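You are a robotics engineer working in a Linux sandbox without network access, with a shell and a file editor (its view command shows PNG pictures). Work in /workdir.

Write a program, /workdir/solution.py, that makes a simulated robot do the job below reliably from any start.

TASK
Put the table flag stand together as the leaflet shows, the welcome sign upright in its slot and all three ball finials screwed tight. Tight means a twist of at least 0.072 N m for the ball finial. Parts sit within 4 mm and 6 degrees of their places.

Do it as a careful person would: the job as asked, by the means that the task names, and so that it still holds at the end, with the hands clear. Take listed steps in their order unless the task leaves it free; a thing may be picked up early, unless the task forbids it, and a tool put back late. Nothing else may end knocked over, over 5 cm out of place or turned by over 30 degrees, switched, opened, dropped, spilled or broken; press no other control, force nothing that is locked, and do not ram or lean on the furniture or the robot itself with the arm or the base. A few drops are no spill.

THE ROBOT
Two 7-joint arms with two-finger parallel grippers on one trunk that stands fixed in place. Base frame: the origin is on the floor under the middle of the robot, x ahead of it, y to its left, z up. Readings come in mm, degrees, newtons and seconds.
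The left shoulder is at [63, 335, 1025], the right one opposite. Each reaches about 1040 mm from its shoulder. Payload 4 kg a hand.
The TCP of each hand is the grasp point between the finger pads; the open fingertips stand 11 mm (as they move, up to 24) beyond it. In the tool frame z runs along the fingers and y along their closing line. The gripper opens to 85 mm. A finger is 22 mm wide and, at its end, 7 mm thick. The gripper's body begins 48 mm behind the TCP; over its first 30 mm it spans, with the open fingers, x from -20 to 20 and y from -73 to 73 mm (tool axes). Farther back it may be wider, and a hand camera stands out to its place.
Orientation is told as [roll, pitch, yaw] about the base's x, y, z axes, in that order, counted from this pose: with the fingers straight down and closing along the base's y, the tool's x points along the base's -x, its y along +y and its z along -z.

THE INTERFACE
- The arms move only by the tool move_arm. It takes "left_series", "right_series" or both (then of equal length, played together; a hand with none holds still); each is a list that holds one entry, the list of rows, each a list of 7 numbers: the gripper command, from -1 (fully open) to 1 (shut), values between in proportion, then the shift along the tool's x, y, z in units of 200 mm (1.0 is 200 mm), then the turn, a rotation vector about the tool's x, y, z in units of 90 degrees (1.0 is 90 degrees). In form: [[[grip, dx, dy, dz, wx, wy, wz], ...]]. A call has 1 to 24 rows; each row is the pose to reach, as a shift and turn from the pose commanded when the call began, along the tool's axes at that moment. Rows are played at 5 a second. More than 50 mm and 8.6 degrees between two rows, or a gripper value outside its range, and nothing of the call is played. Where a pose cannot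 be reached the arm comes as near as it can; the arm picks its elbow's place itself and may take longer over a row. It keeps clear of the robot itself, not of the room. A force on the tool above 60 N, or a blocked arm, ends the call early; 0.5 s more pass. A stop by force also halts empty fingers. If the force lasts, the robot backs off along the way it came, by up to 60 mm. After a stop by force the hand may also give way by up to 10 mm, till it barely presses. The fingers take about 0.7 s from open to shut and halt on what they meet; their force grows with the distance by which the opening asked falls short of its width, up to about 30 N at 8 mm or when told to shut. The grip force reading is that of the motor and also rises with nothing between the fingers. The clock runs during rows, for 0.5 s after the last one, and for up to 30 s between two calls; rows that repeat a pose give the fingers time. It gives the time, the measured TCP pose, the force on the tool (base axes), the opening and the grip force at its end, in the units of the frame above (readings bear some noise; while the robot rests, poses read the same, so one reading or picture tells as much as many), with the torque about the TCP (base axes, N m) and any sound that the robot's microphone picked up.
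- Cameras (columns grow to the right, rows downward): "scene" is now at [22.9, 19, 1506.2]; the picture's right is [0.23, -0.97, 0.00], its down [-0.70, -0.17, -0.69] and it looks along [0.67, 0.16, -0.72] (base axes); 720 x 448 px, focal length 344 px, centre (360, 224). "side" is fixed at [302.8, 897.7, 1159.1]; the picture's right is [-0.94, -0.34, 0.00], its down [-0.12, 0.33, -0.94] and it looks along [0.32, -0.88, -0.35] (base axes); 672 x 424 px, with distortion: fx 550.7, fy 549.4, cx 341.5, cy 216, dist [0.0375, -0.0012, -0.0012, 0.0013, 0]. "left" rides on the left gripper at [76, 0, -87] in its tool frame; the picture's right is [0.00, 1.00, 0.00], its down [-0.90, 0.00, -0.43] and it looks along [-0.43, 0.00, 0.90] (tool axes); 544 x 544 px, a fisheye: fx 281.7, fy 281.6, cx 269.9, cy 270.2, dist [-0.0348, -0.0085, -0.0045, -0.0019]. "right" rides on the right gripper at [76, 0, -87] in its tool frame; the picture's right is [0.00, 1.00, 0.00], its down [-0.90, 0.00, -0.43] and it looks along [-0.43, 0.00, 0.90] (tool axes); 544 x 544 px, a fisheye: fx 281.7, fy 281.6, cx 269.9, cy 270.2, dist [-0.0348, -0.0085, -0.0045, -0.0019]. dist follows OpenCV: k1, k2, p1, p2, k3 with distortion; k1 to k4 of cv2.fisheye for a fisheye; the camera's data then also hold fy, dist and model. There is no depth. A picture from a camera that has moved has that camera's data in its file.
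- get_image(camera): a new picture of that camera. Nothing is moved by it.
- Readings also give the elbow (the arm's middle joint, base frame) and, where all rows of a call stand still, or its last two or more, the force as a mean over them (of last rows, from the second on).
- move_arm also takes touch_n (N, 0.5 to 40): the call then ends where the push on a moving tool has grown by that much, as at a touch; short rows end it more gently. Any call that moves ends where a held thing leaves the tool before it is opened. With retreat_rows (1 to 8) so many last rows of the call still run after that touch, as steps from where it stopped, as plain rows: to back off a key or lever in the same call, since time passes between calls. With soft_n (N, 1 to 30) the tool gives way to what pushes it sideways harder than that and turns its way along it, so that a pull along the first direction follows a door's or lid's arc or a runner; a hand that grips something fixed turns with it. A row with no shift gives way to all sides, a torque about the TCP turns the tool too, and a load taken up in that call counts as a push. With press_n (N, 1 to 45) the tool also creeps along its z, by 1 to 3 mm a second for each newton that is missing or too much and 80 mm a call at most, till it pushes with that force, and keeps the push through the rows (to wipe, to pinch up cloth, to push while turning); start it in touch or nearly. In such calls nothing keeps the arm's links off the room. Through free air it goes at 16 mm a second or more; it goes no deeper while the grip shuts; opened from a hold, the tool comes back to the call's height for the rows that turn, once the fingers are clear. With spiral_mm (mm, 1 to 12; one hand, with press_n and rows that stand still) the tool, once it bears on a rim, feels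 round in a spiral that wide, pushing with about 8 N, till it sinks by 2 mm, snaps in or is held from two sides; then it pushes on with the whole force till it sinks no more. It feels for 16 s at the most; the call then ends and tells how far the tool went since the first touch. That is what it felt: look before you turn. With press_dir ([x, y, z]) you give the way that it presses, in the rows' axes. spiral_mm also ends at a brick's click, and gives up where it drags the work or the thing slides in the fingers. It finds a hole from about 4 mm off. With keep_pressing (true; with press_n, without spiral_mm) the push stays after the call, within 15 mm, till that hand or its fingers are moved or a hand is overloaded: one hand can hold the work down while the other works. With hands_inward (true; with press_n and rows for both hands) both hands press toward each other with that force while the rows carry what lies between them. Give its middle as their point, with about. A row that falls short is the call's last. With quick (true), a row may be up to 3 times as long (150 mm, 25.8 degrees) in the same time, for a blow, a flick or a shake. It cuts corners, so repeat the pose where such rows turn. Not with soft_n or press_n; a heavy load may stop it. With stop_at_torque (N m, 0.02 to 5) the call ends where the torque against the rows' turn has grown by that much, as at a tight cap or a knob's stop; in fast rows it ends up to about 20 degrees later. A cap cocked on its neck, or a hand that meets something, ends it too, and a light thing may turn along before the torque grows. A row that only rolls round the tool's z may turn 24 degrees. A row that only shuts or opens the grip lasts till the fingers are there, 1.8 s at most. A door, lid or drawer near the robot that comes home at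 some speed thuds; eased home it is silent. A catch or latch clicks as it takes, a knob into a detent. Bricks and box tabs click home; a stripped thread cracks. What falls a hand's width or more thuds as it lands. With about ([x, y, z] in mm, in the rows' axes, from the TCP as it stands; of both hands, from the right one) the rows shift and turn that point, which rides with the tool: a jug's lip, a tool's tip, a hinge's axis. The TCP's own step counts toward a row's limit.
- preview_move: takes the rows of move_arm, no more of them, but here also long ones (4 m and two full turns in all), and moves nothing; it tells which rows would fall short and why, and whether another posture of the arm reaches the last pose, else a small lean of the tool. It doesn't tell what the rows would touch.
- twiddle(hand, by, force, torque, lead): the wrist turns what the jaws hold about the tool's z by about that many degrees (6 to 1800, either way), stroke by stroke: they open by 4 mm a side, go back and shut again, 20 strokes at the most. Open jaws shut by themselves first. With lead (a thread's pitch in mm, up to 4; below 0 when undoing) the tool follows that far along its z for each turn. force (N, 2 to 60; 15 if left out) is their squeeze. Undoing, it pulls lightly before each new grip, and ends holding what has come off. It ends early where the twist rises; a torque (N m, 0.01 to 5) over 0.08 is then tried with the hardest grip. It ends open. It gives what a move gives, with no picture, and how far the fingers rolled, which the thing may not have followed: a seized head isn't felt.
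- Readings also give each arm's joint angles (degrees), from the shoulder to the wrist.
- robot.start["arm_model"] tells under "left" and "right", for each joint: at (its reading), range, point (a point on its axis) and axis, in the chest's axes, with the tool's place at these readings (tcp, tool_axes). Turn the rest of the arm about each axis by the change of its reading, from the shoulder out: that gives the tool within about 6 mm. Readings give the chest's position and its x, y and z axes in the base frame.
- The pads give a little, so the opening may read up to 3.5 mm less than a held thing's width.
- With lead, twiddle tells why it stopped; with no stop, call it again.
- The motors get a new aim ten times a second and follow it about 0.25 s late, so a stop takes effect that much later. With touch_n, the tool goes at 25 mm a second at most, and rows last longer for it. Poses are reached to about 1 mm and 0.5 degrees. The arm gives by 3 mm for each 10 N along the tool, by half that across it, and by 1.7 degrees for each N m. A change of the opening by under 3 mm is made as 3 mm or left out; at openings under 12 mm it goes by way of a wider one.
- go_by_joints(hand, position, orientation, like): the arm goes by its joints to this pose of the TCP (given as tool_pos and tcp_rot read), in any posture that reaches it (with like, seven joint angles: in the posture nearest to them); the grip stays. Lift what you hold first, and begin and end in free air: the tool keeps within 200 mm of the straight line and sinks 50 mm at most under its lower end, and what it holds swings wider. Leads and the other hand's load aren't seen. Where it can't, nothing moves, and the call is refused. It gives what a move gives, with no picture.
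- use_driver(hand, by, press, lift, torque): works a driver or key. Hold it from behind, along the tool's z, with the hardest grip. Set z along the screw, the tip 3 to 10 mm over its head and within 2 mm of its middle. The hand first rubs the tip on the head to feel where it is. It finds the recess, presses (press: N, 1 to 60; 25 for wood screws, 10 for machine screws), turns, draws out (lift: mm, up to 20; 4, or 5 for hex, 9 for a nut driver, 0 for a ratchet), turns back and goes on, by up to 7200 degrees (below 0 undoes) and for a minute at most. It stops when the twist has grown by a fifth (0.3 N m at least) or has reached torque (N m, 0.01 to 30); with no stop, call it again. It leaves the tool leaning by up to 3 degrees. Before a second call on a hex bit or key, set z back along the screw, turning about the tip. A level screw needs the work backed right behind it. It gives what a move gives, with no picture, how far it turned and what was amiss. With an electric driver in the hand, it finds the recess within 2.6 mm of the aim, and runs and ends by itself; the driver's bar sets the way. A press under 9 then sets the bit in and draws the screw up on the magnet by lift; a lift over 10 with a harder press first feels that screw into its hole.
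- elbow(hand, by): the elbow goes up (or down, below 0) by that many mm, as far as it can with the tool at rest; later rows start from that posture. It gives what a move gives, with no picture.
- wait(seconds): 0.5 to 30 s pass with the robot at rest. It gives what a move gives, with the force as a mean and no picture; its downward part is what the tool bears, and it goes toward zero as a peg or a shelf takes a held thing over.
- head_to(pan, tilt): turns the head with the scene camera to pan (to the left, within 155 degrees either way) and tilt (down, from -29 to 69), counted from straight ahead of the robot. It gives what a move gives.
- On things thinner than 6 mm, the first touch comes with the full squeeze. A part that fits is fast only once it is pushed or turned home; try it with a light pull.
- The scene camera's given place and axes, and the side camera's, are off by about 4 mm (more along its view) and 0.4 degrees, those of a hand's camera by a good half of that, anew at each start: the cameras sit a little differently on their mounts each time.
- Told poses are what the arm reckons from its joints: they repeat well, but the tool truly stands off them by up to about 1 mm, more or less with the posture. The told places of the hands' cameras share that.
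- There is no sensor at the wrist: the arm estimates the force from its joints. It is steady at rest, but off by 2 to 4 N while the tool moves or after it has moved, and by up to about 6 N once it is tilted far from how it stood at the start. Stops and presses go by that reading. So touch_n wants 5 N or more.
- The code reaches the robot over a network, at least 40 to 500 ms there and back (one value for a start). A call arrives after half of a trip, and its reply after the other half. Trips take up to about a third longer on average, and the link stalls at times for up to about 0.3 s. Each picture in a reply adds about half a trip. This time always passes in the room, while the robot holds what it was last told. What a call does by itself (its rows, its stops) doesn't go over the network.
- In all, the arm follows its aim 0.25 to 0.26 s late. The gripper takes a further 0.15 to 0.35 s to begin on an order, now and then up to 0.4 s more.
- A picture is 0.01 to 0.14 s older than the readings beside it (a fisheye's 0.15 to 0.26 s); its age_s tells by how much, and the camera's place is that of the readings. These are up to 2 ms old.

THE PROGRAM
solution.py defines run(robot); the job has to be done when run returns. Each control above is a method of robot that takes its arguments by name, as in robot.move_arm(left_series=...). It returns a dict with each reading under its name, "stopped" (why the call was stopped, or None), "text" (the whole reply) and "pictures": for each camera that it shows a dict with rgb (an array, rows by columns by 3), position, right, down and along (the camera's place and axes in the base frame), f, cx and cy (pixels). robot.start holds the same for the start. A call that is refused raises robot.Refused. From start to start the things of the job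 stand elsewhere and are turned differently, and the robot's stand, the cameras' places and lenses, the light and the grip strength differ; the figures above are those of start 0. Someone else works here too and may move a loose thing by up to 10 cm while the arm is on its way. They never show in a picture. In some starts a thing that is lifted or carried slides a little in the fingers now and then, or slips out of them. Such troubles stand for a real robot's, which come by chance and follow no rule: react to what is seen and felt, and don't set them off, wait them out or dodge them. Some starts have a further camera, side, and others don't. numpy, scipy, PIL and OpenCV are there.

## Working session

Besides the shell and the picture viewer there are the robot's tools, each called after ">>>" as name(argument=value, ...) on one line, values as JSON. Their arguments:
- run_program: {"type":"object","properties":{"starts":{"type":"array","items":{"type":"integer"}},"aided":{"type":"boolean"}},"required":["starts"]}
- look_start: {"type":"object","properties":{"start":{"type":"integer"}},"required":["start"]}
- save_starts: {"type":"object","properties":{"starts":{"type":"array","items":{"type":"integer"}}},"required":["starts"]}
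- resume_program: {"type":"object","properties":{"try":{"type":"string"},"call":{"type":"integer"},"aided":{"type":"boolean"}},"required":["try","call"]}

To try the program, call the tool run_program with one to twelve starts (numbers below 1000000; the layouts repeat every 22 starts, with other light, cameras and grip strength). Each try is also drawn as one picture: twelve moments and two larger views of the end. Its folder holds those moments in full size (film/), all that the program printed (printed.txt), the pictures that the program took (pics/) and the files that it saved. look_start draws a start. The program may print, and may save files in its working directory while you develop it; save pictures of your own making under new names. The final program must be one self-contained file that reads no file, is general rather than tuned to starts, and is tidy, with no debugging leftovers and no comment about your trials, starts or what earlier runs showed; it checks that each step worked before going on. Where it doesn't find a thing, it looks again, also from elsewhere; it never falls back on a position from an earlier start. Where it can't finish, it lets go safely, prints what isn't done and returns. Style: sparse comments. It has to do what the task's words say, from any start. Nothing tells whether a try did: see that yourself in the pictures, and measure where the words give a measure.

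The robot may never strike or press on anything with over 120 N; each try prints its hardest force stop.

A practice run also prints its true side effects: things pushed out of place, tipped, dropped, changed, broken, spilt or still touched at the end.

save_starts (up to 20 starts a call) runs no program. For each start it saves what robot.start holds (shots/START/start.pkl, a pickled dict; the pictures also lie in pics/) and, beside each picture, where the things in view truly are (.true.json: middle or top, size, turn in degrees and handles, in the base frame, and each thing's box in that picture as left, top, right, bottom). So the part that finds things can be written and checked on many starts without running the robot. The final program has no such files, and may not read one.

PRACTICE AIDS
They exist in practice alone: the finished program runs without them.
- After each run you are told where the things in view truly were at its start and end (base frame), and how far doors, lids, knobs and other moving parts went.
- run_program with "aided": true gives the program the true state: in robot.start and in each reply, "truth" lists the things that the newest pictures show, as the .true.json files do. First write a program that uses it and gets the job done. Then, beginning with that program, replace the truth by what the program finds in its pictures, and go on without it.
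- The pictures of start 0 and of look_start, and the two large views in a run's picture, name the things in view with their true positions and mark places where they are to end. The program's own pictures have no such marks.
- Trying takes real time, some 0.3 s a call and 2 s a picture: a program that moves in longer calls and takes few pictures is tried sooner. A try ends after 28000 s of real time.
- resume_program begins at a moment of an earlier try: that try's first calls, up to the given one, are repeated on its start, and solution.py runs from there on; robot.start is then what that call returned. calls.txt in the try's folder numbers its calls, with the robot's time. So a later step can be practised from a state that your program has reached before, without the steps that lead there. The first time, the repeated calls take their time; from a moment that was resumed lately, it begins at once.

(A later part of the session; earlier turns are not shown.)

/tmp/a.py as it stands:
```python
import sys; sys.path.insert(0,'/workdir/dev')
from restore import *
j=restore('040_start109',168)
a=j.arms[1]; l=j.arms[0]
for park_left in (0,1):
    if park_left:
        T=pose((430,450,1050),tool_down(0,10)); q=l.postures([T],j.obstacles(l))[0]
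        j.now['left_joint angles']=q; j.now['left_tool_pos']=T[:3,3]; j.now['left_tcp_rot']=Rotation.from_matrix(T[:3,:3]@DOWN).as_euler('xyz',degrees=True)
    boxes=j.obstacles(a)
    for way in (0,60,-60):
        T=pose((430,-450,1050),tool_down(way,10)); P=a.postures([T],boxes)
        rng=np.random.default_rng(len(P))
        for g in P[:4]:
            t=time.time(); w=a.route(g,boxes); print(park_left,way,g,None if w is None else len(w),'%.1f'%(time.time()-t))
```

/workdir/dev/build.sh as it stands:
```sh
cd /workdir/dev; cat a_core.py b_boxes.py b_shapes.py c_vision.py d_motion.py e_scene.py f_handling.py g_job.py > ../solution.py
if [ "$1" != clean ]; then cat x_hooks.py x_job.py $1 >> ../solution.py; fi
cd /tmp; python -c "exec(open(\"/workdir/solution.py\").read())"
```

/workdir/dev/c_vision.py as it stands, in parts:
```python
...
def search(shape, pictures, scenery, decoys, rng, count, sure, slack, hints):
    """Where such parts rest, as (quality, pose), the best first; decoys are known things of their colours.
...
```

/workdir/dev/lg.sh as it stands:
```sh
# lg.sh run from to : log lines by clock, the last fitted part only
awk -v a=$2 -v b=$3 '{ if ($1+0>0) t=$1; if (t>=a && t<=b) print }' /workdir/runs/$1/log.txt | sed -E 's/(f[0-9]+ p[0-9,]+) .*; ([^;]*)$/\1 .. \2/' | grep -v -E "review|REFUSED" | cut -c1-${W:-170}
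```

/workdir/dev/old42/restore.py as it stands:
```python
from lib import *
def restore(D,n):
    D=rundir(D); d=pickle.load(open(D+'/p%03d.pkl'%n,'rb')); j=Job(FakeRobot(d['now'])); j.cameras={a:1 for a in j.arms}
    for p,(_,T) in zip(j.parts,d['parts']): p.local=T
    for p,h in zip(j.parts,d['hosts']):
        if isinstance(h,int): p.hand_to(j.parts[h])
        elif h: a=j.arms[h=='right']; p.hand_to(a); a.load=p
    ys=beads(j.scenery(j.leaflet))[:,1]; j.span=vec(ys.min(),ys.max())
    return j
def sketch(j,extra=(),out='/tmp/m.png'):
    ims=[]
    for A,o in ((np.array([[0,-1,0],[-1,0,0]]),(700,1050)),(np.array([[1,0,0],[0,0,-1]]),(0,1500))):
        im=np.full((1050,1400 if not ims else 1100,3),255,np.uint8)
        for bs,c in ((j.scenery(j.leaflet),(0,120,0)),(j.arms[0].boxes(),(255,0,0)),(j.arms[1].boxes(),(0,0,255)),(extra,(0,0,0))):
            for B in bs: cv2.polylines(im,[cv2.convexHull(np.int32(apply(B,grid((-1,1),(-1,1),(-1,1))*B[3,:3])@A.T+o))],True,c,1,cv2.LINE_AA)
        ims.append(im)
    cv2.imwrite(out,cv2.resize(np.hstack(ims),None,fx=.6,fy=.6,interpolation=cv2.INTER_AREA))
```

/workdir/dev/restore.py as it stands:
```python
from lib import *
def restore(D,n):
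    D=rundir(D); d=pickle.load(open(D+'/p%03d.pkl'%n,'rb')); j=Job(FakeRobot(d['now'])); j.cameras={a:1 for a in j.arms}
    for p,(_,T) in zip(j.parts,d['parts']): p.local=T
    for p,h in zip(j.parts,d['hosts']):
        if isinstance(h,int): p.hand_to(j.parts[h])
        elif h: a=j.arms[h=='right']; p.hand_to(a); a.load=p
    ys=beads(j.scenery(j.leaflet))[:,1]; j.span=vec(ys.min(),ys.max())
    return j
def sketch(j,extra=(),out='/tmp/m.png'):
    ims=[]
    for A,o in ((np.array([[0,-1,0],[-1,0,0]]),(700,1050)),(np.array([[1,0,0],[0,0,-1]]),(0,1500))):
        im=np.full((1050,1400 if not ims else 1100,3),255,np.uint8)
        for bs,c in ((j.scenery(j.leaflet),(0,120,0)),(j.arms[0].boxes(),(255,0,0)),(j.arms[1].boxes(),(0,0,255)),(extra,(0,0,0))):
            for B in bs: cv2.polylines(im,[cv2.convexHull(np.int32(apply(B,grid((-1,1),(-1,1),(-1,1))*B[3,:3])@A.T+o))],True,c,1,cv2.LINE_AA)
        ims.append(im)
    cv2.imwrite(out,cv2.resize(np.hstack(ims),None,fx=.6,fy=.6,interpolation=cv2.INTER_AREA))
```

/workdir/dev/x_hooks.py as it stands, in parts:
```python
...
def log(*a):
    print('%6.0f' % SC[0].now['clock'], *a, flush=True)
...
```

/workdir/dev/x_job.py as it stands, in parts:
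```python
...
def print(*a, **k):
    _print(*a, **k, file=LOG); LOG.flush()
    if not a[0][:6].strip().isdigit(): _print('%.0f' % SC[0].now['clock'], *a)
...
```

```bash
cd /workdir/dev; export OMP_NUM_THREADS=1; PYTHONPATH=. python /tmp/e.py; sh build.sh; python /tmp/a.py; grep -h -i "short" ../runs/0{38,39,40}_start*/log.txt | grep -v "short mast\|short  " | cut -c1-300 | head -30; ls ../runs | tail -20
```

```text
0 0 [-20.95   5.01   0.1  101.49  -3.98  64.21  22.49] None 0.5
0 0 [-69.69  10.64 -56.96 100.16   7.22  64.37  11.37] 5 0.2
0 0 [-79.92  17.02 -74.61  99.97  16.58  66.     1.88] 5 0.1
0 0 [-82.41  22.84 -83.83  99.92  24.27  68.52  -6.1 ] None 0.5
0 60 [-26.06  10.73   0.07  94.69 -10.39  74.15  88.93] 5 0.1
0 60 [-54.89  13.87 -36.36  93.74  -1.73  73.17  79.94] None 0.5
0 60 [-69.67  19.33 -58.93  93.33   7.23  73.47  70.79] 5 0.1
0 60 [-75.71  25.15 -72.34  93.18  15.3   74.9   62.45] None 0.5
0 -60 [-12.26   6.68   0.09  99.58   7.99  67.17 -50.33] None 0.5
0 -60 [-53.55  11.27 -49.16  98.37  17.84  69.2  -60.28] 5 0.3
0 -60 [-66.43  17.64 -69.82  98.09  26.65  72.49 -69.25] 5 0.4
0 -60 [-70.09  23.55 -80.46  98.02  33.59  76.32 -76.51] 5 0.1
1 0 [-20.95   5.01   0.1  101.49  -3.98  64.21  22.49] 5 0.4
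1 0 [-69.69  10.64 -56.96 100.16   7.22  64.37  11.37] None 0.5
1 0 [-79.92  17.02 -74.61  99.97  16.58  66.     1.88] 5 0.1
1 0 [-82.41  22.84 -83.83  99.92  24.27  68.52  -6.1 ] 5 0.1
1 60 [-26.06  10.73   0.07  94.69 -10.39  74.15  88.93] 5 0.1
1 60 [-54.89  13.87 -36.36  93.74  -1.73  73.17  79.94] 5 0.3
1 60 [-69.67  19.33 -58.93  93.33   7.23  73.47  70.79] 5 0.1
1 60 [-75.71  25.15 -72.34  93.18  15.3   74.9   62.45] 5 0.1
1 -60 [-12.26   6.68   0.09  99.58   7.99  67.17 -50.33] 5 0.1
1 -60 [-53.55  11.27 -49.16  98.37  17.84  69.2  -60.28] 5 0.1
1 -60 [-66.43  17.64 -69.82  98.09  26.65  72.49 -69.25] None 0.5
1 -60 [-70.09  23.55 -80.46  98.02  33.59  76.32 -76.51] 5 0.2
Could not set a mast: the left arm fell short
Could not set a mast: the left arm fell short
Could not set a mast: the right arm fell short
Could not draw the base nearer: the right arm fell short
Could not draw the base nearer: the right arm fell short
Could not draw the base nearer: the right arm fell short
Could not draw the base nearer: the right arm fell short
Could not draw the base nearer: the right arm fell short
Could not draw the base nearer: the right arm fell short
Could not set a mast: the right arm fell short
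039_start94
039_start95
039_start96
039_start97
039_start98
039_start99
040_start106
040_start107
040_start108
040_start109
040_start110
040_start111
040_start112
040_start113
040_start114
040_start115
040_start116
040_start122
041_start113
042_start113
```

```bash
cd /workdir/runs; for d in 038_* 039_* 040_*; do if grep -q draw_base $d/log.txt; then echo "== $d"; grep -E "draw_base|shove|Could not draw" $d/log.txt | cut -c1-120; fi; done
```

```text
== 040_start113
   240 draw_base [784.8  76.3 754.9]
   240 shove base 14 options
Could not draw the base nearer: the right arm fell short
Could not draw the base nearer: the right arm fell short
   319 draw_base [774.4  76.7 755.2]
   319 shove base 14 options
Could not draw the base nearer: the right arm fell short
Could not draw the base nearer: the right arm fell short
   348 draw_base [763.   78.8 754.6]
   348 shove base 28 options
Could not draw the base nearer: the right arm fell short
Could not draw the base nearer: the right arm fell short
```

```bash
cd /workdir/runs; cat > /tmp/c.py <<'E'
import glob,re
for f in sorted(glob.glob('/workdir/runs/03[5-9]_*/log.txt')+glob.glob('/workdir/runs/040_*/log.txt')):
    L=open(f).read().split('\n'); on=False; cur=[]
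    for l in L:
        if ' STEP ' in l:
            if cur: print(f.split('/')[-2],' '.join(cur))
            cur=[]; on='put a finial on' in l
        if on:
            m=re.search(r'offset \[(.*)\]',l)
            if m: cur.append('['+' '.join(m.group(1).split())+']')
            if 'spiral' in l or 'went' in l or re.search(r'\[[-0-9.]+\]$',l) and '!' in l: cur.append('S')
            if 'confirm' in l:
                m=re.search(r'tilt (\d+/\d+)\s*$',l); cur.append('C'+(m.group(1) if m else '?'))
            if l.startswith('Could not'): cur.append('!!'+l[26:60])
E
python /tmp/c.py | cut -c1-200
```

```text
035_start74 !! the ball finial isn't where it wa
035_start74 [1. -0.3 1.6] [0.8 -0.2 0.6] C0/0
035_start74 [0.1 -0.1 1.5] [0.4 -0. 0.3] C0/0
035_start74 [0.2 0.1 1.3] [0.4 -0.1 0.4] C0/0
035_start75 [0.6 0.4 0.6] [0.6 -0. 0.5] C1/0
035_start75 [0.6 0.7 2.6] [0.6 0. 0.5] C0/0
035_start75 !! stopped in row 6 (left hand): the
035_start75 [0.5 0.3 3.3] [0.4 -0.1 1.1] C1/0
035_start76 [1. -0.1 2.9] [0.7 -0.1 0.1] C1/0
035_start76 [0.5 -0.8 1.3] [0.4 -0.9 0.5] C1/0
035_start76 [0.9 0.1 2.5] [0.4 0. 0.3] C0/0
035_start77 [0.5 0.1 2.4] [1.2 -0.1 0.3] C0/0
035_start77 [1.1 0.5 2.3] [0.7 0.2 0.5] C1/0
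035_start77 [1.6 -0.3 5.4] [1. -0.2 0.5] C0/0
035_start78 [1.8 2.7 1.] [1.9 2.6 0.4] [0.1 -0.2 0.1] !! the ball finial isn't seen in its
035_start78 [0.6 -0.1 0.4] [0.5 -0.2 0.5] C0/0
035_start78 [0.8 -0.4 0.5] [0.7 0. 0.4] C0/0
035_start78 !! there is no grasp for the ball fi
035_start78 !! there is no grasp for the ball fi
035_start78 !! there is no grasp for the ball fi
035_start78 !! there is no grasp for the ball fi
035_start78 !! there is no grasp for the ball fi
035_start78 !! there is no grasp for the ball fi
035_start79 [0.8 -0.7 1.8] [0.7 -0.3 0.5] C0/0
035_start79 [0.2 0.1 0.9] [0.5 -0. 0.6] C0/0
035_start79 [0.6 -0.2 1.] [0.4 -0. 0.4] C0/0
035_start80 [0.7 -0.2 0.6] [0.8 -0.4 0.2] C1/0
035_start80 [1.3 -0.4 0.8] [0.4 -0.1 0.4] C0/0
035_start80 [0.4 -0.1 1.5] [0.6 -0.2 0.2] C1/0
035_start81 [0.6 0.1 0.2] [0.6 -0. 0.5] C0/0
035_start81 [1. -0.7 3.6] [0.7 -0.6 0.8] C0/0
035_start81 [1.6 -0.8 1.4] [0.9 -0.4 0.5] C0/0
035_start82 [0.7 -1.2 1.9] [0.3 -0.1 0.5] C0/0
035_start82 !! stopped in row 6 (left hand): the
035_start82 [1.8 -1.1 1.9] [0.3 -0.5 0.5] C1/0
035_start82 !! the ball finial can't be placed a
035_start82 !! the ball finial has moved
035_start82 [4.6 -1.5 7.9] [0. -0.4 0.] !! the ball finial isn't seen in its
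035_start82 !! there is no grasp for the ball fi
035_start83 [1.6 0.1 0.3] [0.9 -0.3 0.8] C0/0
035_start83 [0.5 2.8 1.1] [0.5 2.9 1.5] [0.4 2.8 0.5] [0.5 2.8 0.9] [1.3 0.1 0.7] [1. -0.1 0.3] C0/0
035_start83 [0.8 -0.1 1.9] [0.6 -0.6 0.4] C0/0
035_start84 [0.8 -0.7 1.2] [0.6 -0.4 0.9] C1/0
035_start84 [1.6 -0.1 1.1] [0.8 -0. 0.2] C0/0
035_start84 [0.4 -1.2 2.3] [0.2 -0.5 0.2] C0/0
035_start85 [0.5 0.5 2.] [0.2 -0. 0.1] C1/0
035_start85 [0.3 3.7 1.1] [1.9 1.4 3.] [0.4 -0.2 0.] C0/0
035_start85 [0.3 0.1 2.] [0.5 -0.3 0.5] C0/0
036_start78 [0.6 -0.3 0.5] [0.3 -0.2 0.4] C0/0
038_start87 [0.6 -0.4 2.1] [0.2 -0.3 0.3] C0/0
038_start87 !! deliberate slip
038_start87 !! stopped (right hand): the held th
038_start87 [0.2 0.5 2.3] [0.2 0.2 0.5] C0/0
038_start87 [0.2 -0.2 0.9] [0.2 -0.1 0.5] C0/0
038_start88 [0.3 -0.2 1.1] [0.2 -0.1 0.2] C0/0
038_start88 !! deliberate slip
038_start88 [0.7 -0.1 0.4] [0.5 -0. 0.5] C0/0
038_start88 [1.3 -0.2 1.3] [0.4 -0.4 0.1] C0/0
038_start89 !! deliberate slip
038_start89 [0.8 0. 0.7] [0.5 -0. 0.2] C0/0
038_start89 !! deliberate slip
038_start89 [0.8 -0.1 0.7] [0.4 -0.1 0.5] C0/0
038_start89 !! deliberate slip
038_start89 [0.3 0.1 0.8] [0.7 -0.1 0.4] C1/0
038_start90 [0.7 -0.3 1.2] [0.5 -0.5 0.5] C1/0
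038_start90 !! deliberate slip
038_start90 [0.8 0. 1.1] [0.4 0.1 0.2] C0/0
038_start90 [0.6 0. 2.1] [0.9 -0.4 0.7] C0/0
038_start91 [0.9 2.4 1.6] [1.3 5.9 2.1] [1. -0.3 2.] [0.8 -0.2 0.8] C0/0
038_start91 !! stopped in row 5 (left hand): the
038_start91 [0.1 -0.5 0.9] [0.5 -0.3 0.7] C1/0
038_start91 [1.5 -0.5 0.8] [0.8 -0.4 0.6] C0/0
038_start92 !! stopped in row 6 (right hand): th
038_start92 [0.7 0.2 1.4] [0.9 0.1 0.6] C1/0
038_start92 !! deliberate slip
038_start92 [0.3 2.5 1.5] [1.9 6.2 2.1] [1.8 -0. 2.5] [0.9 -0.1 0.3] C0/0
038_start92 !! deliberate slip
038_start92 [1. -0.4 1.3] [0.9 -0.2 0.4] C0/0
038_start93 [0.8 0. 1.1] [0.8 -0.1 0.4] C0/0
038_start93 !! deliberate slip
038_start93 [1. -0.3 0.1] [0.6 -0.2 0.3] C0/0
038_start93 !! deliberate slip
038_start93 [0.6 -0.1 1.6] [0.6 -0.3 0.2] C0/0
039_start100 [0.7 -0.1 0.3] [0.5 -0.2 0.4] C0/0
039_start100 [0.3 0. 1.7] [0.4 -0.1 0.3] C0/0
039_start100 [0.3 0.2 1.] [0.6 0. 0.3] C1/0
039_start101 [0.1 -0.3 1.1] [0.5 -0.3 0.5] C0/0
039_start101 [0.4 -0. 0.2] [0.2 -0.3 0.1] C0/0
039_start101 [0.5 -0. 1.1] [0.7 0.1 0.4] C0/0
039_start102 [0.6 -0.2 2.3] [0.5 -0.3 0.2] C0/0
039_start102 [0.8 -0.2 1.] [0.5 -0.2 0.8] C0/0
039_start102 [0.2 0. 1.7] [0.6 -0.3 0.3] C0/0
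039_start103 [0.4 -0.4 0.8] [0.4 -0.6 0.8] C0/0
039_start103 [0.6 2.5 0.6] [0.2 6.7 0.2] [1.2 0.1 0.9] [0.9 0.1 0.6] C0/0
039_start103 [1.6 -0.9 1.4] [0.7 -0.5 0.4] C0/0
039_start104 [0.5 -0.3 0.3] [0.5 -0.4 0.2] C0/0
039_start104 !! the ball finial isn't where it wa
039_start104 [1.4 -0. 2.6] [0.8 0.1 0.2] C0/0
039_start104 [0.2 0.1 2.3] [0.7 -0.3 0.2] C1/0
039_start105 [0.3 -0.1 1.4] [0.4 -0.1 0.6] C0/0
039_start105 [0.4 -0.1 2.2] [0.7 0.1 0.3] C0/0
039_start105 [0.7 2.6 1.] [0.4 5.6 0.9] [1.4 -0.1 0.7] [1. -0.2 0.3] C0/0
039_start94 !! stopped (right hand): the held th
039_start94 [0.9 0.2 1.4] [0.8 0.1 0.2] C0/0
039_start94 [0.4 0.4 0.6] [0.2 -0.3 0.4] C0/0
039_start94 [1.3 -0.3 2.5] [0.8 -0.5 0.3] C0/0
039_start95 [0.9 -0. 1.3] [1.1 -0.1 0.6] C0/0
039_start95 [0.4 0.2 1.2] [0.6 -0.2 0.2] C0/0
039_start95 [0.7 -0.2 0.9] [0.4 0.1 0.5] C0/0
039_start96 [0.9 -0.1 0.8] [0.9 -0.4 0.3] C1/0
039_start96 [0.3 -0.1 1.] [0.3 -0. 0.4] C0/0
039_start96 [0.2 0.3 1.9] [0.3 0.1 0.6] C1/0
039_start97 [0.5 -0.1 0.5] [0.5 -0.1 0.4] C0/0
039_start97 [1.4 0.9 4.5] [0.9 1.2 4.9] [0.8 0.3 0.4] C0/0
039_start97 [1.5 0.1 4.8] [0.1 -0.4 0.5] C0/0
039_start98 [0.5 -0.1 1.1] [0.4 0.1 0.8] C0/0
039_start98 [0.8 -0.3 1.1] [0.4 -0.1 0.2] C0/0
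039_start98 [0.6 -0.2 1.2] [0.5 -0.4 0.5] C0/0
039_start99 !! stopped in row 6 (left hand): the
039_start99 [1. -0.3 0.2] [0.4 -0.5 0.1] C0/0
039_start99 !! the ball finial can't be placed a
039_start99 [2.7 -2.8 3.1] [0.3 -0.9 0.2] C0/0
039_start99 [0.6 -0.2 0.6] [0.7 -0.5 0.5] C0/0
040_start106 [1. -0.2 1.] [0.6 -0.2 0.5] C0/0
040_start106 [0.4 3.6 0.8] [0.5 7.3 0.4] [6.5 3.7 9.9] [6.4 7.8 10.6] [1. -0.1 2.2] [0.7 -0.7 0.9] C0/0
040_start106 !! stopped (left hand): the held thi
040_start106 [1. 0. 1.] [0.6 0.1 0.3] C0/0
040_start107 [0.9 -0.3 3.3] [0.8 -0.6 0.4] C0/0
040_start107 [0.6 0. 1.6] [0.4 -0.1 0.4] C0/0
040_start107 [0.6 0.2 1.6] [0.5 0.1 0.3] C0/0
040_start108 [0.6 -0.2 1.3] [0.9 -0.2 0.9] C0/0
040_start108 [0.5 -0.2 1.7] [0.6 -0. 0.3] C0/0
040_start108 [0.5 0.6 1.] [0.6 -0.2 0.5] C0/0
040_start110 [6.2 3. 3.1] [5.9 1.4 2.8] [1.1 0.8 2.4] [0.8 -0.1 0.4] C0/0
040_start110 [1. -0.3 1.9] [0.6 -0.6 0.3] C0/0
040_start110 [1.5 -0. 1.1] [0.7 -0.2 0.] C1/0
040_start111 [0.5 -0.3 1.4] [0.6 -0.4 0.1] C0/0
040_start111 [0.5 -0.2 1.1] [0.3 -0.1 0.2] C0/0
040_start111 [0.9 2.8 0.6] [0.9 6.6 0.9] [0.4 3. 1.5] [0.5 7.1 0.3] [1.2 0.1 1.1] [0.4 -0.2 0.] C0/0
040_start112 [0.6 0.1 0.7] [0.5 -0.4 0.3] C1/0
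040_start112 [0.7 -0.2 0.8] [0.4 -0.3 0.1] C1/0
040_start112 [0.6 0.3 2.9] [0.8 0.1 0.5] C0/0
040_start114 [1. -0.6 1.8] [0.1 -0.8 0.3] C0/0
040_start114 [0.9 0.4 1.] [0.2 -0.5 0.1] !! the ball finial isn't seen in its
040_start114 !! the fingers closed to 0 mm
040_start114 [1.2 0.1 2.1] [0.4 -0.1 0.3] C0/0
040_start114 !! there is no grasp for the ball fi
040_start114 !! there is no grasp for the ball fi
040_start114 !! there is no grasp for the ball fi
040_start114 !! there is no grasp for the ball fi
040_start114 !! there is no grasp for the ball fi
040_start115 [0.7 -0.5 1.4] [0.7 -0.3 0.4] C0/0
040_start115 [1.2 0. 1.1] [0.5 -0.3 0.4] C0/0
040_start115 [0.8 0.1 0.7] [0.3 -0.9 0.] C1/0
040_start116 [0.9 -0.1 0.6] [0.5 -0.3 0.7] C0/0
040_start116 [0.3 0.2 1.9] [0.5 0.1 0.2] C1/0
040_start116 [0.4 0.2 2.5] [0.4 0. 0.5] C1/0
040_start122 [0.6 -0.6 0.2] [0.7 -0.4 0.6] C0/0
040_start122 [1.6 -0.6 1.4] [0.7 -0.2 0.3] C1/0
040_start122 [0.8 0.2 0.5] [0.8 -0.2 0.2] C0/0
```

```bash
cd /workdir/dev; sed -n 1,375p c_vision.py
```

```text
# ------------------------------------------------------------------ vision

AREA = vec((470, -430), (1000, 640))
FALLEN = vec(40, 40)  # the play of a part that has fallen onto other things
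# log(red / green) and log(green / blue), counted from those of the table's wood
HUES = {"wood": (0.01, 0.05), "white": (-0.14, -0.18), "brass": (0.15, 0.58), "red": (0.75, -0.06),
        "pink": (0.28, -0.33), "blue": (-0.46, -0.5)}


def ramp(v, low, high):
    return np.clip((v - low) / (high - low), 0, 1)


def in_area(P):
    return ((P[..., :2] > AREA[0]) & (P[..., :2] < AREA[1])).all(-1)


class Picture:
    """A hand camera's picture; blockers are the robot's own boxes in it."""

    def __init__(self, data, tool, blockers):
        self.tool, self.blockers, self.told = tool, blockers, vec(*data["position"])
        self.eye, self.axes = self.told, np.column_stack([data[k] for k in ("right", "down", "along")])
        self.f, self.centre, self.dist = data["f"], vec(data["cx"], data["cy"]), data["dist"]
        self.rgb = cv2.GaussianBlur(np.float32(data["rgb"]), (0, 0), 0.7)
        r, g, b = np.log(self.rgb + 6).transpose(2, 0, 1)
        self.tones = np.dstack([r - g, g - b, g])
        self.pixels = grid(np.arange(2, self.rgb.shape[0], 4), np.arange(2, self.rgb.shape[1], 4))[:, ::-1]
        self.rays = self.ray(self.pixels)
        self.open = np.linalg.norm(self.pixels - self.centre, axis=1) < 1.02 * self.f
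        self.maps = {}
        self.mask(blockers)

    def mask(self, boxes):
        """Counts the pixels that show these boxes as unseen."""
        self.open = self.open & ~hidden(self.eye, self.eye + 2000 * self.rays, boxes)
        self.free = np.kron(self.open.reshape(self.rgb.shape[0] // 4, -1), np.ones((4, 4), bool))
        self.free[[0, -1]] = self.free[:, [0, -1]] = False
        return self

    def bend(self, theta):
        return theta * (1 + theta ** 2 * np.polyval(self.dist[::-1], theta ** 2))

    def project(self, P):
        d = (P - self.eye) @ self.axes
        r = np.hypot(d[..., 0], d[..., 1]) + 1e-9
        theta = np.minimum(np.arctan2(r, d[..., 2]), 1.4)
        return self.centre + d[..., :2] * (self.f * self.bend(theta) / r)[..., None]

    def ray(self, uv):
        d = (uv - self.centre) / self.f
        angles = np.linspace(0, 1.4, 100)
        theta = np.interp(np.linalg.norm(d, axis=1), self.bend(angles), angles)[:, None]
        return np.hstack([unit(d) * np.sin(theta), np.cos(theta)]) @ self.axes.T

    def at_height(self, rays, z):
        return self.eye + rays * ((z - self.eye[2]) / np.minimum(rays[:, 2], -1e-3))[:, None]

    def index(self, uv):
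        u, v = np.moveaxis(np.clip(np.rint(uv), 0, vec(*self.free.shape[::-1]) - 1).astype(int), -1, 0)
        return v, u

    def table_tones(self):
        tones = self.tones[self.index(self.pixels[self.open & in_area(self.at_height(self.rays, TABLE))])]
        return tones[np.linalg.norm(tones[:, :2] - np.median(tones[:, :2], 0), axis=1) < 0.08]

    def develop(self, wood, lens_offset):
        self.eye = self.told + self.tool[:3, :3] @ lens_offset
        a, b, light = (self.tones - np.float32(wood)).transpose(2, 0, 1)
        distance = np.array([np.hypot(a - hue[0], b - hue[1]) for hue in HUES.values()])
        weight = np.exp((distance.min(0) - distance) / 0.07)
        maps = dict(zip(HUES, weight / weight.sum(0)))
        maps["white"] *= ramp(light, -0.9, -0.45)
        maps["dark"] = ramp(-light, 0.25, 0.85)
        maps["board"] = cv2.GaussianBlur(maps["wood"] * ramp(light + 3 * b, -0.4, 0.8), (0, 0), 1)
        maps["peg"] = ramp(-light, -0.4, 0.6)
        self.maps = maps

    def shade(self, colour, uv, exact=False):
        image = self.maps[colour.lstrip("-")]
        value = sample(image, uv) if exact else image[self.index(uv)]
        return 1 - value if colour[0] == "-" else value


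def sample(image, uv):
    return cv2.remap(image, np.float32(uv), None, cv2.INTER_LINEAR, borderMode=cv2.BORDER_REPLICATE)


def agreement(colour, P, pictures, unseen=0.0):
    total, count = 0.3 * unseen, 0.3
    for picture in pictures:
        uv = picture.project(P)
        free = picture.free[picture.index(uv)]
        total, count = total + free * picture.shade(colour, uv), count + free
    return total / count


def likeness(shape, poses, pictures, unseen=0.0):
    """How well the colours at the shape's probes suit each of the poses, from 0 to 1."""
    scores = [agreement(colour, carried(poses, probes), pictures, unseen).mean(1) for colour, probes in shape.probes]
    return scores[0] ** 0.8 * np.prod(np.add(scores[1:], 0.15) / 1.15, 0) ** 0.7


def scatter(shape, poses, sigma, rng):
    """The poses, shaken about the shape's middle by sigma (x, y, z, and turns about them)."""
    noise = rng.normal(0, sigma, (len(poses), 6))
    out = poses.copy()
    out[:, :3, :3] = from_rotvec(noise[:, 3:]) @ poses[:, :3, :3]
    out[:, :3, 3] += noise[:, :3] + (poses[:, :3, :3] - out[:, :3, :3]) @ shape.middle
    return out


def guesses(shape, play, pictures, scenery, rng, count):
    """Resting poses that put one of the shape's probes where the pictures agree on its colour."""
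    colour, probes = shape.probes[0]
    rests = np.array([pose((0, 0, TABLE + z), R) for R, z in shape.rests])
    T = scatter(shape, rests[rng.integers(len(rests), size=600)], vec(0, 0, *play, play[1], 0) / 2, rng)
    T[:, 2, 3] += 2 * np.maximum(0, TABLE - 3 - carried(T, shape.corners)[..., 2].min(1))
    pins = carried(T, probes)[np.arange(len(T)), rng.integers(len(probes), size=len(T))]
    which, spots = [np.empty(0, int)], [np.empty((0, 3))]
    for picture in pictures:
        rays = picture.rays[picture.open & (picture.shade(colour, picture.pixels) > 0.5)]
        if len(rays):
            which.append(rng.integers(len(T), size=3000))
            spots.append(picture.at_height(rays[rng.integers(len(rays), size=3000)], pins[which[-1], 2]))
    which, spots = np.concatenate(which), np.vstack(spots)
    possible = in_area(spots) & (clearance(dots(spots[:, None]), scenery, 4) > 3)
    weight = possible * agreement(colour, spots, pictures) ** 3
    if weight.sum() < 1:
        return NOTHING
    _, cell, crowd = np.unique(np.floor(spots / 20), axis=0, return_inverse=True, return_counts=True)
    weight /= crowd[cell] + 10
    chosen = rng.choice(len(spots), count, p=weight / weight.sum())
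    turns = np.tile(np.eye(4), (count, 1, 1))
    turns[:, :3, :3], turns[:, :3, 3] = spin(Z, rng.uniform(0, 360, count)), spots[chosen]
    return turns @ shifted(T[which[chosen]], -pins[which[chosen]])


def distinct(shape, poses, scores, apart, count):
    """Indices of the best poses that differ from each other by more than apart."""
    marks = carried(poses, shape.probes[0][1][[0, -1]])
    keep, left = [], np.argsort(-scores)
    while len(left) and len(keep) < count:
        keep.append(left[0])
        left = left[np.linalg.norm(marks[left] - marks[left[0]], axis=2).max(1) > apart]
    return keep


def climb(shape, poses, pictures, sigma, rng, count):
    """The count best distinct poses, each improved by shrinking random steps."""
    scores = likeness(shape, poses, pictures)
    for scale, keep in zip((1, 0.8, 0.6, 0.45, 0.3, 0.2, 0.12), (10, 8, 6, 4, 3, 2, 2)):
        best = distinct(shape, poses, scores, 10, keep * count)
        poses = np.repeat(poses[best], 240 // keep, 0)
        poses = scatter(shape, poses, scale * sigma * (np.arange(len(poses)) % (240 // keep) > 0)[:, None], rng)
        scores = likeness(shape, poses, pictures).reshape(len(best), -1)
        poses, scores = poses[scores.argmax(1) + scores.shape[1] * np.arange(len(best))], scores.max(1)
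    return poses[distinct(shape, poses, scores, 10, count)]


def outline(shape, eye, spacing):
    """The shape's visible edges as (colour, points, tangents, outward normals) in its own frame."""
    pieces, cones, out = [*shape.solids, *shape.marks], [], []
    for _, V in pieces:
        W = (V - eye) @ frame(V.mean(0) - eye, vec(0.6, 0.5, 0.4))
        ring = V[cv2.convexHull(np.float32(100 * W[:, :2] / np.maximum(W[:, 2:], 1)), returnPoints=False).ravel()]
        edge = np.roll(ring, -1, 0) - ring
        cones.append((ring, edge, np.cross(edge, unit(ring - eye))))
    for i, ((colour, _), (ring, edge, normal)) in enumerate(zip(pieces, cones)):
        length = np.linalg.norm(normal, axis=1) + 1e-9
        ends = np.cumsum(length)
        at = np.arange(spacing / 2, ends[-1], spacing)
        k = np.searchsorted(ends, at)
        P, N = ring[k] + edge[k] * (1 - (ends[k] - at) / length[k])[:, None], unit(normal[k])
        keep = ~hidden(eye, P, shape.boxes[[c != colour or i >= len(shape.solids) for c, _ in shape.solids]])
        keep &= P[:, 2] > shape.floor
        for j, (c, _) in enumerate(shape.solids):
            if c == colour and j != i:
                keep &= ((P + 0.5 * N - eye) @ cones[j][2].T > 0).any(1)
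        if keep.any():
            out.append((colour, P[keep], unit(edge[k][keep]), N[keep]))
    return out


def edges(picture, part, blockers, reach):
    """Rows of (point, pixels per mm across the edge, pixels to the edge found, its strength)."""
    eye = apply(inv(part.T), picture.eye)
    steps = np.arange(-reach - 2, reach + 2.01, 0.5)
    rows = [np.empty((0, 8))]
    for colour, P, T, N in outline(part.shape, eye, 3.5 * norm(eye - part.shape.middle) / picture.f):
        P, T, N = apply(part.T, P), T @ part.T[:3, :3].T, N @ part.T[:3, :3].T
        uv = picture.project(P)
        seen = picture.free[picture.index(uv)] & ~hidden(picture.eye, P, blockers) & (P[:, 2] > TABLE - 3)
        if not seen.any():
            continue
        P, T, N, uv = P[seen], T[seen], N[seen], uv[seen]
        across = unit((picture.project(P + 0.1 * T) - uv) @ [[0, 1], [-1, 0]])
        gain = 10 * ((picture.project(P + 0.1 * N) - uv) * across).sum(1, keepdims=True)
        line = uv[:, None] + steps[:, None] * (across * np.sign(gain))[:, None]
        rgb, gate = sample(picture.rgb, line), 0.6
        if colour != "crease":
            shade = picture.shade(colour, line, True)
            gate = np.clip(0.3 + shade[:, :-6] - shade[:, 6:], 0, 1)
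        contrast = np.linalg.norm(rgb[:, 2:-4] - rgb[:, 4:-2], axis=2) / (rgb.mean((1, 2))[:, None] + 30)
        response = np.sqrt(contrast) * gate
        k = 1 + (response[:, 1:-1] / (1 + (steps[4:-4] / (1.5 * reach)) ** 2)).argmax(1)
        before, peak, after = (response[np.arange(len(P)), k + d] for d in (-1, 0, 1))
        offset = steps[k + 3] + 0.25 * np.clip((after - before) / (2 * peak - before - after + 1e-6), -1, 1)
        strength = np.minimum(peak / 0.3, 1) * (peak >= np.maximum(before, after))
        rows.append(np.column_stack([P, N * np.abs(gain), offset, strength]))
    return np.vstack(rows)


def fit(parts, priors, pictures, scenery, reaches=(8, 6, 4, 3, 2, 2), play=(0.2, 1.5)):
    """Fits the parts' poses on their hosts to the edges; a prior is (frame, sigma along and about its axes).

    play is how far the first picture's camera, and each other one, may be off its place. Blur may widen or
    narrow an outline, so that is left free too. Returns, for each part and picture, how many edge points
    were in view and how well they matched.
    """
    starts, eyes = [(part.local, part.T) for part in parts], [picture.eye for picture in pictures]
    shape, n = (len(parts), len(pictures)), 6 * len(parts)
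    m = n + 3 * len(pictures)
    sigma = np.concatenate([s for _, s in priors] + [[play[j > 0]] * 3 for j in range(len(pictures))]
                           + [np.full(np.prod(shape), 0.5)]) + 1e-3
    x = np.zeros(len(sigma))
    for reach in reaches:
        found, J = [], []
        for part in parts:
            others = [scenery] + [other.boxes for other in parts if other is not part]
            for j, picture in enumerate(pictures):
                rows = edges(picture, part, np.concatenate(others + [picture.blockers]), reach)
                A = np.zeros((len(rows), len(x)))
                for i, (F, _) in enumerate(priors):
                    if part.rides_on(parts[i]):
                        moment = np.radians(np.cross(rows[:, :3] - apply(F, x[6 * i:6 * i + 3]), rows[:, 3:6]))
                        A[:, 6 * i:6 * i + 6] = np.hstack([rows[:, 3:6] @ F[:3, :3], moment @ F[:3, :3]])
                A[:, n + 3 * j:n + 3 * j + 3] = -rows[:, 3:6]
                A[:, m + len(J)] = 1
                found.append(rows[:, 6:])
                J.append(A)
        J, (offset, strength) = np.vstack(J), np.vstack(found).T
        step = np.zeros(len(x))
        for scale in np.geomspace(reach, reach / 3, 5):
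            weight = strength ** 2 / (1 + ((offset - J @ step) / scale) ** 2) ** 2 / 1.5 ** 2
            step = np.linalg.solve((J.T * weight) @ J + np.diag(sigma ** -2), J.T @ (weight * offset) - x / sigma ** 2)
        x[:m] += step[:m]
        for part, (F, _), (local, T), move in zip(parts, priors, starts, x[:n].reshape(-1, 6)):
            part.local = local @ inv(T) @ F @ pose(move[:3], from_rotvec(move[3:])) @ inv(F) @ T
        for j, picture in enumerate(pictures):
            picture.eye = eyes[j] + x[n + 3 * j:n + 3 * j + 3]
    for picture, eye in zip(pictures, eyes):
        picture.eye = eye
    match = np.split(strength / (1 + (offset - J @ step) ** 4), np.cumsum([len(f) for f in found])[:-1])
    return np.reshape([len(k) for k in match], shape), np.reshape([k.sum() for k in match], shape)


def presence(part, pictures, scenery):
    """The share of the part's unhidden probes that show its colour; 1 if too few are in view."""
    colour, probes = next(group for group in part.shape.probes if group[0] == part.shape.solids[0][0])
    P, shades = apply(part.T, probes), []
    for picture in pictures:
        uv = picture.project(P)
        seen = picture.free[picture.index(uv)] & ~hidden(picture.eye, P, scenery)
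        nearby = [picture.shade(colour, uv[seen] + d) for d in grid((-3, 0, 3), (-3, 0, 3))]
        shades += list(np.max(nearby, 0))
    return np.mean(shades) if len(shades) >= 0.7 * len(probes) else 1.0


def rate(shape, T, play, pictures, masked, scenery):
    """Fits a loose part from pose T; gives how well the pictures bear it out, from 0 to 1, and the pose."""
    part = Part("", shape, T)
    near = np.argsort([norm(picture.eye - part.middle) for picture in pictures])[:6]
    prior = pose(part.middle), vec(10, 10, *play, play[1], 15)
    seen, matched = fit([part], [prior], [pictures[i] for i in near], scenery, (5, 3, 2, 2), (0.8, 0.8))
    quality = matched.sum() / (seen.sum() + 15) * likeness(shape, part.T[None], [masked[i] for i in near], 0.6)[0]
    return np.sqrt(quality) * (clearance(dots(part.middle[None, None]), scenery, 1)[0] > -2), part.T


def search(shape, pictures, scenery, decoys, rng, count, sure, slack, hints):
    """Where such parts rest, as (quality, pose), the best first; decoys are known things of their colours.

    Unless count of them reach the quality sure, loose parts are also sought leaning or lying on other things.
    """
    masked, found = [copy.copy(picture).mask(decoys) for picture in pictures], []
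    for play, weight in [(np.multiply(shape.play, slack), 1.0)] + [(FALLEN, 0.9)] * bool(shape.grasps):
        poses = guesses(shape, play / slack, masked, scenery, rng, 5000)
        if len(poses):
            poses = climb(shape, poses, masked, np.minimum(vec(6, 6, *play, play[1], 12), 12), rng, 2 + 2 * count)
        rated = [rate(shape, T, play, pictures, masked, scenery) for T in (*poses, *hints)]
        ranked, found = sorted(found + [(weight * quality, T) for quality, T in rated], key=lambda f: -f[0]), []
        for quality, T in ranked:
            if quality > 0.12 and all(norm(apply(T, shape.middle) - apply(B, shape.middle)) > 15 for _, B in found):
                found.append((quality, T))
        if sum(quality > sure for quality, _ in found) >= count:
            break
    return found


def realigned(part, prior, pictures, scenery, rng):
    """The pose, well beyond the prior's range if need be, whose outline best follows its colour's border."""
    (F, sigma), best, rims = prior, np.zeros(6), []
    for picture in pictures:
        eye = apply(inv(part.T), picture.eye)
        pixel = norm(eye - part.shape.middle) / picture.f
        for colour, P, _, N in outline(part.shape, eye, 5 * pixel):
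            seen = ~hidden(picture.eye, apply(part.T, P), np.concatenate([scenery, picture.blockers]))
            if colour != "crease":
                rims.append((picture, colour, P[seen], pixel * N[seen]))
    for scale, width in ((2.5, 4), (1.2, 3), (0.6, 2), (0.3, 1.5)):
        x = np.vstack([best, best + rng.normal(0, scale, (400, 6))])
        moves = np.tile(np.eye(4), (len(x), 1, 1))
        moves[:, :3, 3], moves[:, :3, :3] = x[:, :3] * sigma[:3], from_rotvec(x[:, 3:] * sigma[3:])
        poses, score = F @ moves @ inv(F) @ part.T, -0.1 * (x ** 2).sum(1)
        for picture, colour, P, N in rims:
            inner, outer = (picture.project(carried(poses, P + side * width * N)) for side in (-1, 1))
            step = picture.shade(colour, inner) - picture.shade(colour, outer)
            score += (step * picture.free[picture.index(inner)]).sum(1)
        best = x[score.argmax()]
    return poses[score.argmax()]


def swivelled(flag, pictures, scenery):
    """The flag's pose, turned about its sleeve if its edges and colours fit clearly better so."""
    def support(T):
        part = Part("", flag.shape, T)
        rows = np.vstack([edges(picture, part, np.concatenate([scenery, picture.blockers]), 5) for picture in pictures])
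        return (rows[:, 7] / (1 + (rows[:, 6] / 2.5) ** 4) - 0.4).sum()

    turns = np.arange(-180, 180, 4)
    poses = flag.T @ np.array([pose(R=rot(Z, turn)) for turn in turns])
    scores = 100 * likeness(flag.shape, poses, pictures, 0.5) + [*map(support, poses)]
    return poses[(scores + 6 * (turns == 0) - np.abs(turns) / 30).argmax()]


def right_way_up(sign, pictures):
    """The sign's pose that has the lettering, which is lighter than the rest, in its upper half."""
    bands = apply(sign.T, grid(np.arange(-38, 39), (0,), (12, 24))).reshape(-1, 2, 3)
    lead = 0.0
    for picture in pictures:
        pixels = picture.index(picture.project(bands))
        lead += picture.free[pixels].all(1) @ np.diff(picture.tones[pixels][..., 2])[:, 0]
    return sign.T if lead > 0 else sign.T @ pose(36 * Z, rot(Y, 180))


def track(parts, priors, pictures, scenery, doubted=None, other=None):
    """Fits the parts, and again with the doubted one at another pose, which is kept if it is clearly better."""
    starts = [part.local for part in parts]
    seen, matched = fit(parts, priors, pictures, scenery)
    if doubted:
        first, moved = [part.local for part in parts], [part.rides_on(doubted) for part in parts]
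        for part, local in zip(parts, starts):
            part.local = local
        doubted.T = other
        seen_there, matched_there = fit(parts, priors, pictures, scenery, (5, 4, 3, 2, 2))
        if (matched_there - matched)[moved].sum() > 5 + 0.2 * max(0, (seen_there - seen)[moved].sum()):
            return seen_there, matched_there
        for part, local in zip(parts, first):
            part.local = local
    return seen, matched


def lens_offset(pictures, opening):
    """How far the camera sits off its told place, from where it sees the open fingers' pads."""
    pads = Shape([("dark", vec((-11, 0, 0), (8, 0, 0), (-11, 0, -30)) + (0, side * opening / 2, fingertip(opening)))
                  for side in (1, -1)])
    rows = []
    for picture in map(copy.copy, pictures):
        picture.blockers, picture.free = NOTHING, np.ones_like(picture.free)
        part = Part("", pads, picture.tool)
        _, matched = fit([part], [(picture.tool, vec(5, 5, 5, 0, 0, 0))], [picture], NOTHING, (12, 8, 5, 3, 2, 2))
        rows.append((matched.sum(), *-(inv(picture.tool) @ part.T)[:3, 3]))
    return np.median(sorted(rows)[len(rows) // 3:], 0)[1:]
```

```bash
cd /workdir/dev; grep -n "Could not" ../runs/040_start115/log.txt; grep -n -B22 -A14 "fell short" ../runs/040_start115/log.txt | sed -E 's/(f[0-9]+ p[0-9,]+) .*; ([^;]*)$/\1 .. \2/' | cut -c1-190 | head -70
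```

```text
65:Could not set a mast: the right arm fell short
43-   482  fit_load f11 p42,43,44 .. short  66/92 64/84 26/46 d[0.9 0.9 1.6] err [2.  0.7 0.6] tilt 1/0
44-   491  fit_load f12 p45,46 .. short  50/63 11/20 d[ 3.   2.5 -0.4] err [ 4.8  2.9 -0.4] tilt 3/1
45-   491  offset [ 0.3 -0.7  3.5]
46-   501  offset [ 0.8 -1.2  1.8]
47-   501  confirm f13 p47,48 .. short  79/109 35/45 d[ 1.6  1.7 -0.4] err [ 3.7  1.7 -0.9] tilt 2/0
48-   501 STEP ['set a mast', 'set a mast'] cpu 31
49-   533 examine short mast True p50 [629.  329.2 815.9] err [ 1.   1.2 -0.1] yaw -108/-3 tilt 0/0
50-   533 pick short mast right w12 slew 0 lean 45 [620.1 324.7 815.4]
51-   562  close_in right open 12.1 off [-1.5 -0.1 -0.4] F [0.8, -0.9, 0.0] | f14 p51 short  68/123 d[ 0.6 -0.9  0. ] err [ 1.6  0.3 -0.1] yaw -108/-3 tilt 0/0
52-   566  fit_load f15 p52 short  56/93 d[0.8 0.4 0.3] err [ 1.9 -0.5  0.3] tilt 1/0
53-   575  carry True lean 45
54-   616  fit_load f16 p53,54,55 .. short  63/92 92/136 28/43 d[1.  0.5 0.1] err [ 2.9  0.4 -0.2] tilt 0/0
55-   624  fit_load f17 p56,57 .. short  63/77 13/20 d[ 6.8  4.2 -3. ] err [ 9.2  4.6 -2.6] tilt 2/1
56-   624  offset [ 5.8 -2.9  2.1]
57-   630  carry False lean 48
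58-   633  fit_load f18 p58,59 .. short  72/111 10/17 d[ 0.3 -0.3  0.1] err [10.2  2.8 -2.4] tilt 1/3
59-   638   ! move_arm stopped in row 5 (right hand): touch 
60-   641   ! move_arm stopped in row 4 (right hand): touch 
61-   655   ! move_arm stopped in row 3 (right hand): it sank and bears again, or is held from two sides [[2.7, 0.0, -12.6]]
62-   659  fit_load f19 p60,61 .. short  70/90 7/11 d[0.2 0.7 0.6] err [11.1  3.9 -1.5] tilt 1/7
63-   659  offset [4.2 7.  1. ]
64-   662   ! move_arm stopped in row 3 (right hand): touch 
65:Could not set a mast: the right arm fell short
66-   667 review 
67-   698 examine base True p63 [714.6 101.  755. ] err [1.6 0.  0. ] yaw -90/-90 tilt 0/0
68-   698  inspect f20 p62,63 .. welcom 24/32 31/42 d[-0.6  0.5 -0. ] err [ 0.4 -0.6 -0. ] yaw 90/-90 tilt 0/0
69-   698  inspect f21 p62,63 .. short  10/30 52/65 d[-1.1 -0.3 -0.1] err [ 0.9 -0.2 -0.7] tilt 1/0
70-   698 STEP ['set a mast', 'set a mast'] cpu 43
71-   712 REFUSED go_by_joints it found no way there; nothing moved [711.6  -1.9 846.7] [  12.3   50.   -13.1   94.1 -140.2   12.2  -18.1] from [ -7.6  37.9 -27.   90.1 -60.3  38.9 -16.8]
72-   719  carry True lean 49
73-   756  fit_load f22 p64,65,66 .. short  67/95 82/125 32/48 d[-7.2 -6.3  1.7] err [ 2.8 -0.1  0.3] tilt 6/6
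74-   759  carry False lean 43
75-   763  fit_load f23 p67,68 .. short  60/92 34/46 d[ 0.2  0.3 -0.4] err [1.9 0.8 0.3] tilt 0/0
76-   771  fit_load f24 p69,70 .. short  46/68 16/23 d[ 0.9  1.  -0. ] err [ 2.9  1.5 -0.1] tilt 2/1
77-   771  offset [ 0.7 -0.2  2. ]
78-   781  offset [ 0.1 -0.8  0.7]
79-   781  confirm f25 p71,72 .. short  79/111 31/55 d[ 1.  -0.1  0.1] err [ 2.8  0.3 -0.4] tilt 1/0
```

```bash
cd /workdir/dev; sed -n 30,80p lib.py; cat zf.py
```

```text
    if crop:
        c,h=crop; uv=np.int32(np.clip(p.project(c),h,544-h)*scale); h=int(h*scale); im=im[uv[1]-h:uv[1]+h,uv[0]-h:uv[0]+h]
    return im
def tile(ims,cols,out='/tmp/m.png'):
    h=max(i.shape[0] for i in ims);w=max(i.shape[1] for i in ims)
    o=np.zeros((h*((len(ims)+cols-1)//cols),w*cols,3),np.uint8)
    for k,i in enumerate(ims): o[h*(k//cols):h*(k//cols)+i.shape[0],w*(k%cols):w*(k%cols)+i.shape[1]]=i
    cv2.imwrite(out,o)
SHAPES={'leaflet':LEAFLET,'base':BASE,'welcome sign':SIGN,'tall mast':TALL_MAST,'short mast':SHORT_MAST,'pink flag':PINK_FLAG,'red flag':RED_FLAG,'white flag':WHITE_FLAG,'ball finial':FINIAL,'sign holder':SIGN_HOLDER,'mast holder':MAST_HOLDER,'flag holder':FLAG_HOLDER}
def rundir(r): return r if os.path.isdir(r) else glob.glob('/workdir/runs/'+r+'*')[0]
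def cams(D):
    c={}
    for f in sorted(glob.glob(D+'/p0[0-3]*.pkl')):
        d=pickle.load(open(f,'rb'))
        if d['camera'] is not None: c[d['side']]=d['camera']
    return c
def pic(D,n):
    D=rundir(D); d=pickle.load(open(D+'/p%03d.pkl'%n,'rb')); raw=cv2.imread(D+'/p%03d.jpg'%n)[...,::-1]
    p=Picture({**d['pic'],'rgb':raw},d['tool'],d['blockers']); p.raw=raw; p.n=n; p.side=d['side']; p.truth=d['truth']; p.now=d['now']
    p.parts=[Part(a,SHAPES[a],T) for a,T in d['parts']]
    cam=d['camera'] or cams(D).get(d['side'])
    if cam is None: cam=(np.median(p.table_tones(),0),np.zeros(3))
    p.develop(*cam); return p
def load_fit(D,n):
    D=rundir(D); f=pickle.load(open(D+'/f%03d.pkl'%n,'rb')); f['pictures']=[pic(D,k) for k in f['pics']]
    f['parts']=[Part(a,SHAPES[a],T) for a,T in zip(f['names'],f['after'])]
    for p,h in zip(f['parts'],f.get('hosts',[])):
        if h is not None: p.hand_to(f['parts'][h])
    return f
def settle(parts,ps,scenery):
    src=open('/workdir/dev/c_vision.py').read(); src=src[src.index('def fit('):src.index('def resting')].replace('def fit(','def _f(').replace('        picture.eye = eye\n','        pass\n')
    exec(src,globals()); _f(parts,[(q.T,np.zeros(6)) for q in parts],ps,scenery,(7,5,3,2,2))
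from lib import *
# zf.py run half fN... : the fitted parts drawn in each picture of a fit, round the last part
D,h=sys.argv[1],int(sys.argv[2]); ims=[]; size=int(os.environ.get('S',330))
for n in sys.argv[3:]:
    f=load_fit(D,int(n))
    for p in f['pictures']:
        im=draw(p,[] if os.environ.get('RAW') else f['parts'],size/2/h,(f['parts'][-1].middle,h),f['scenery']); cv2.putText(im,'f%s p%d'%(n,p.n),(4,18),0,.6,(0,0,255),2); ims.append(im)
tile(ims,int(os.environ.get('C',4)))
```

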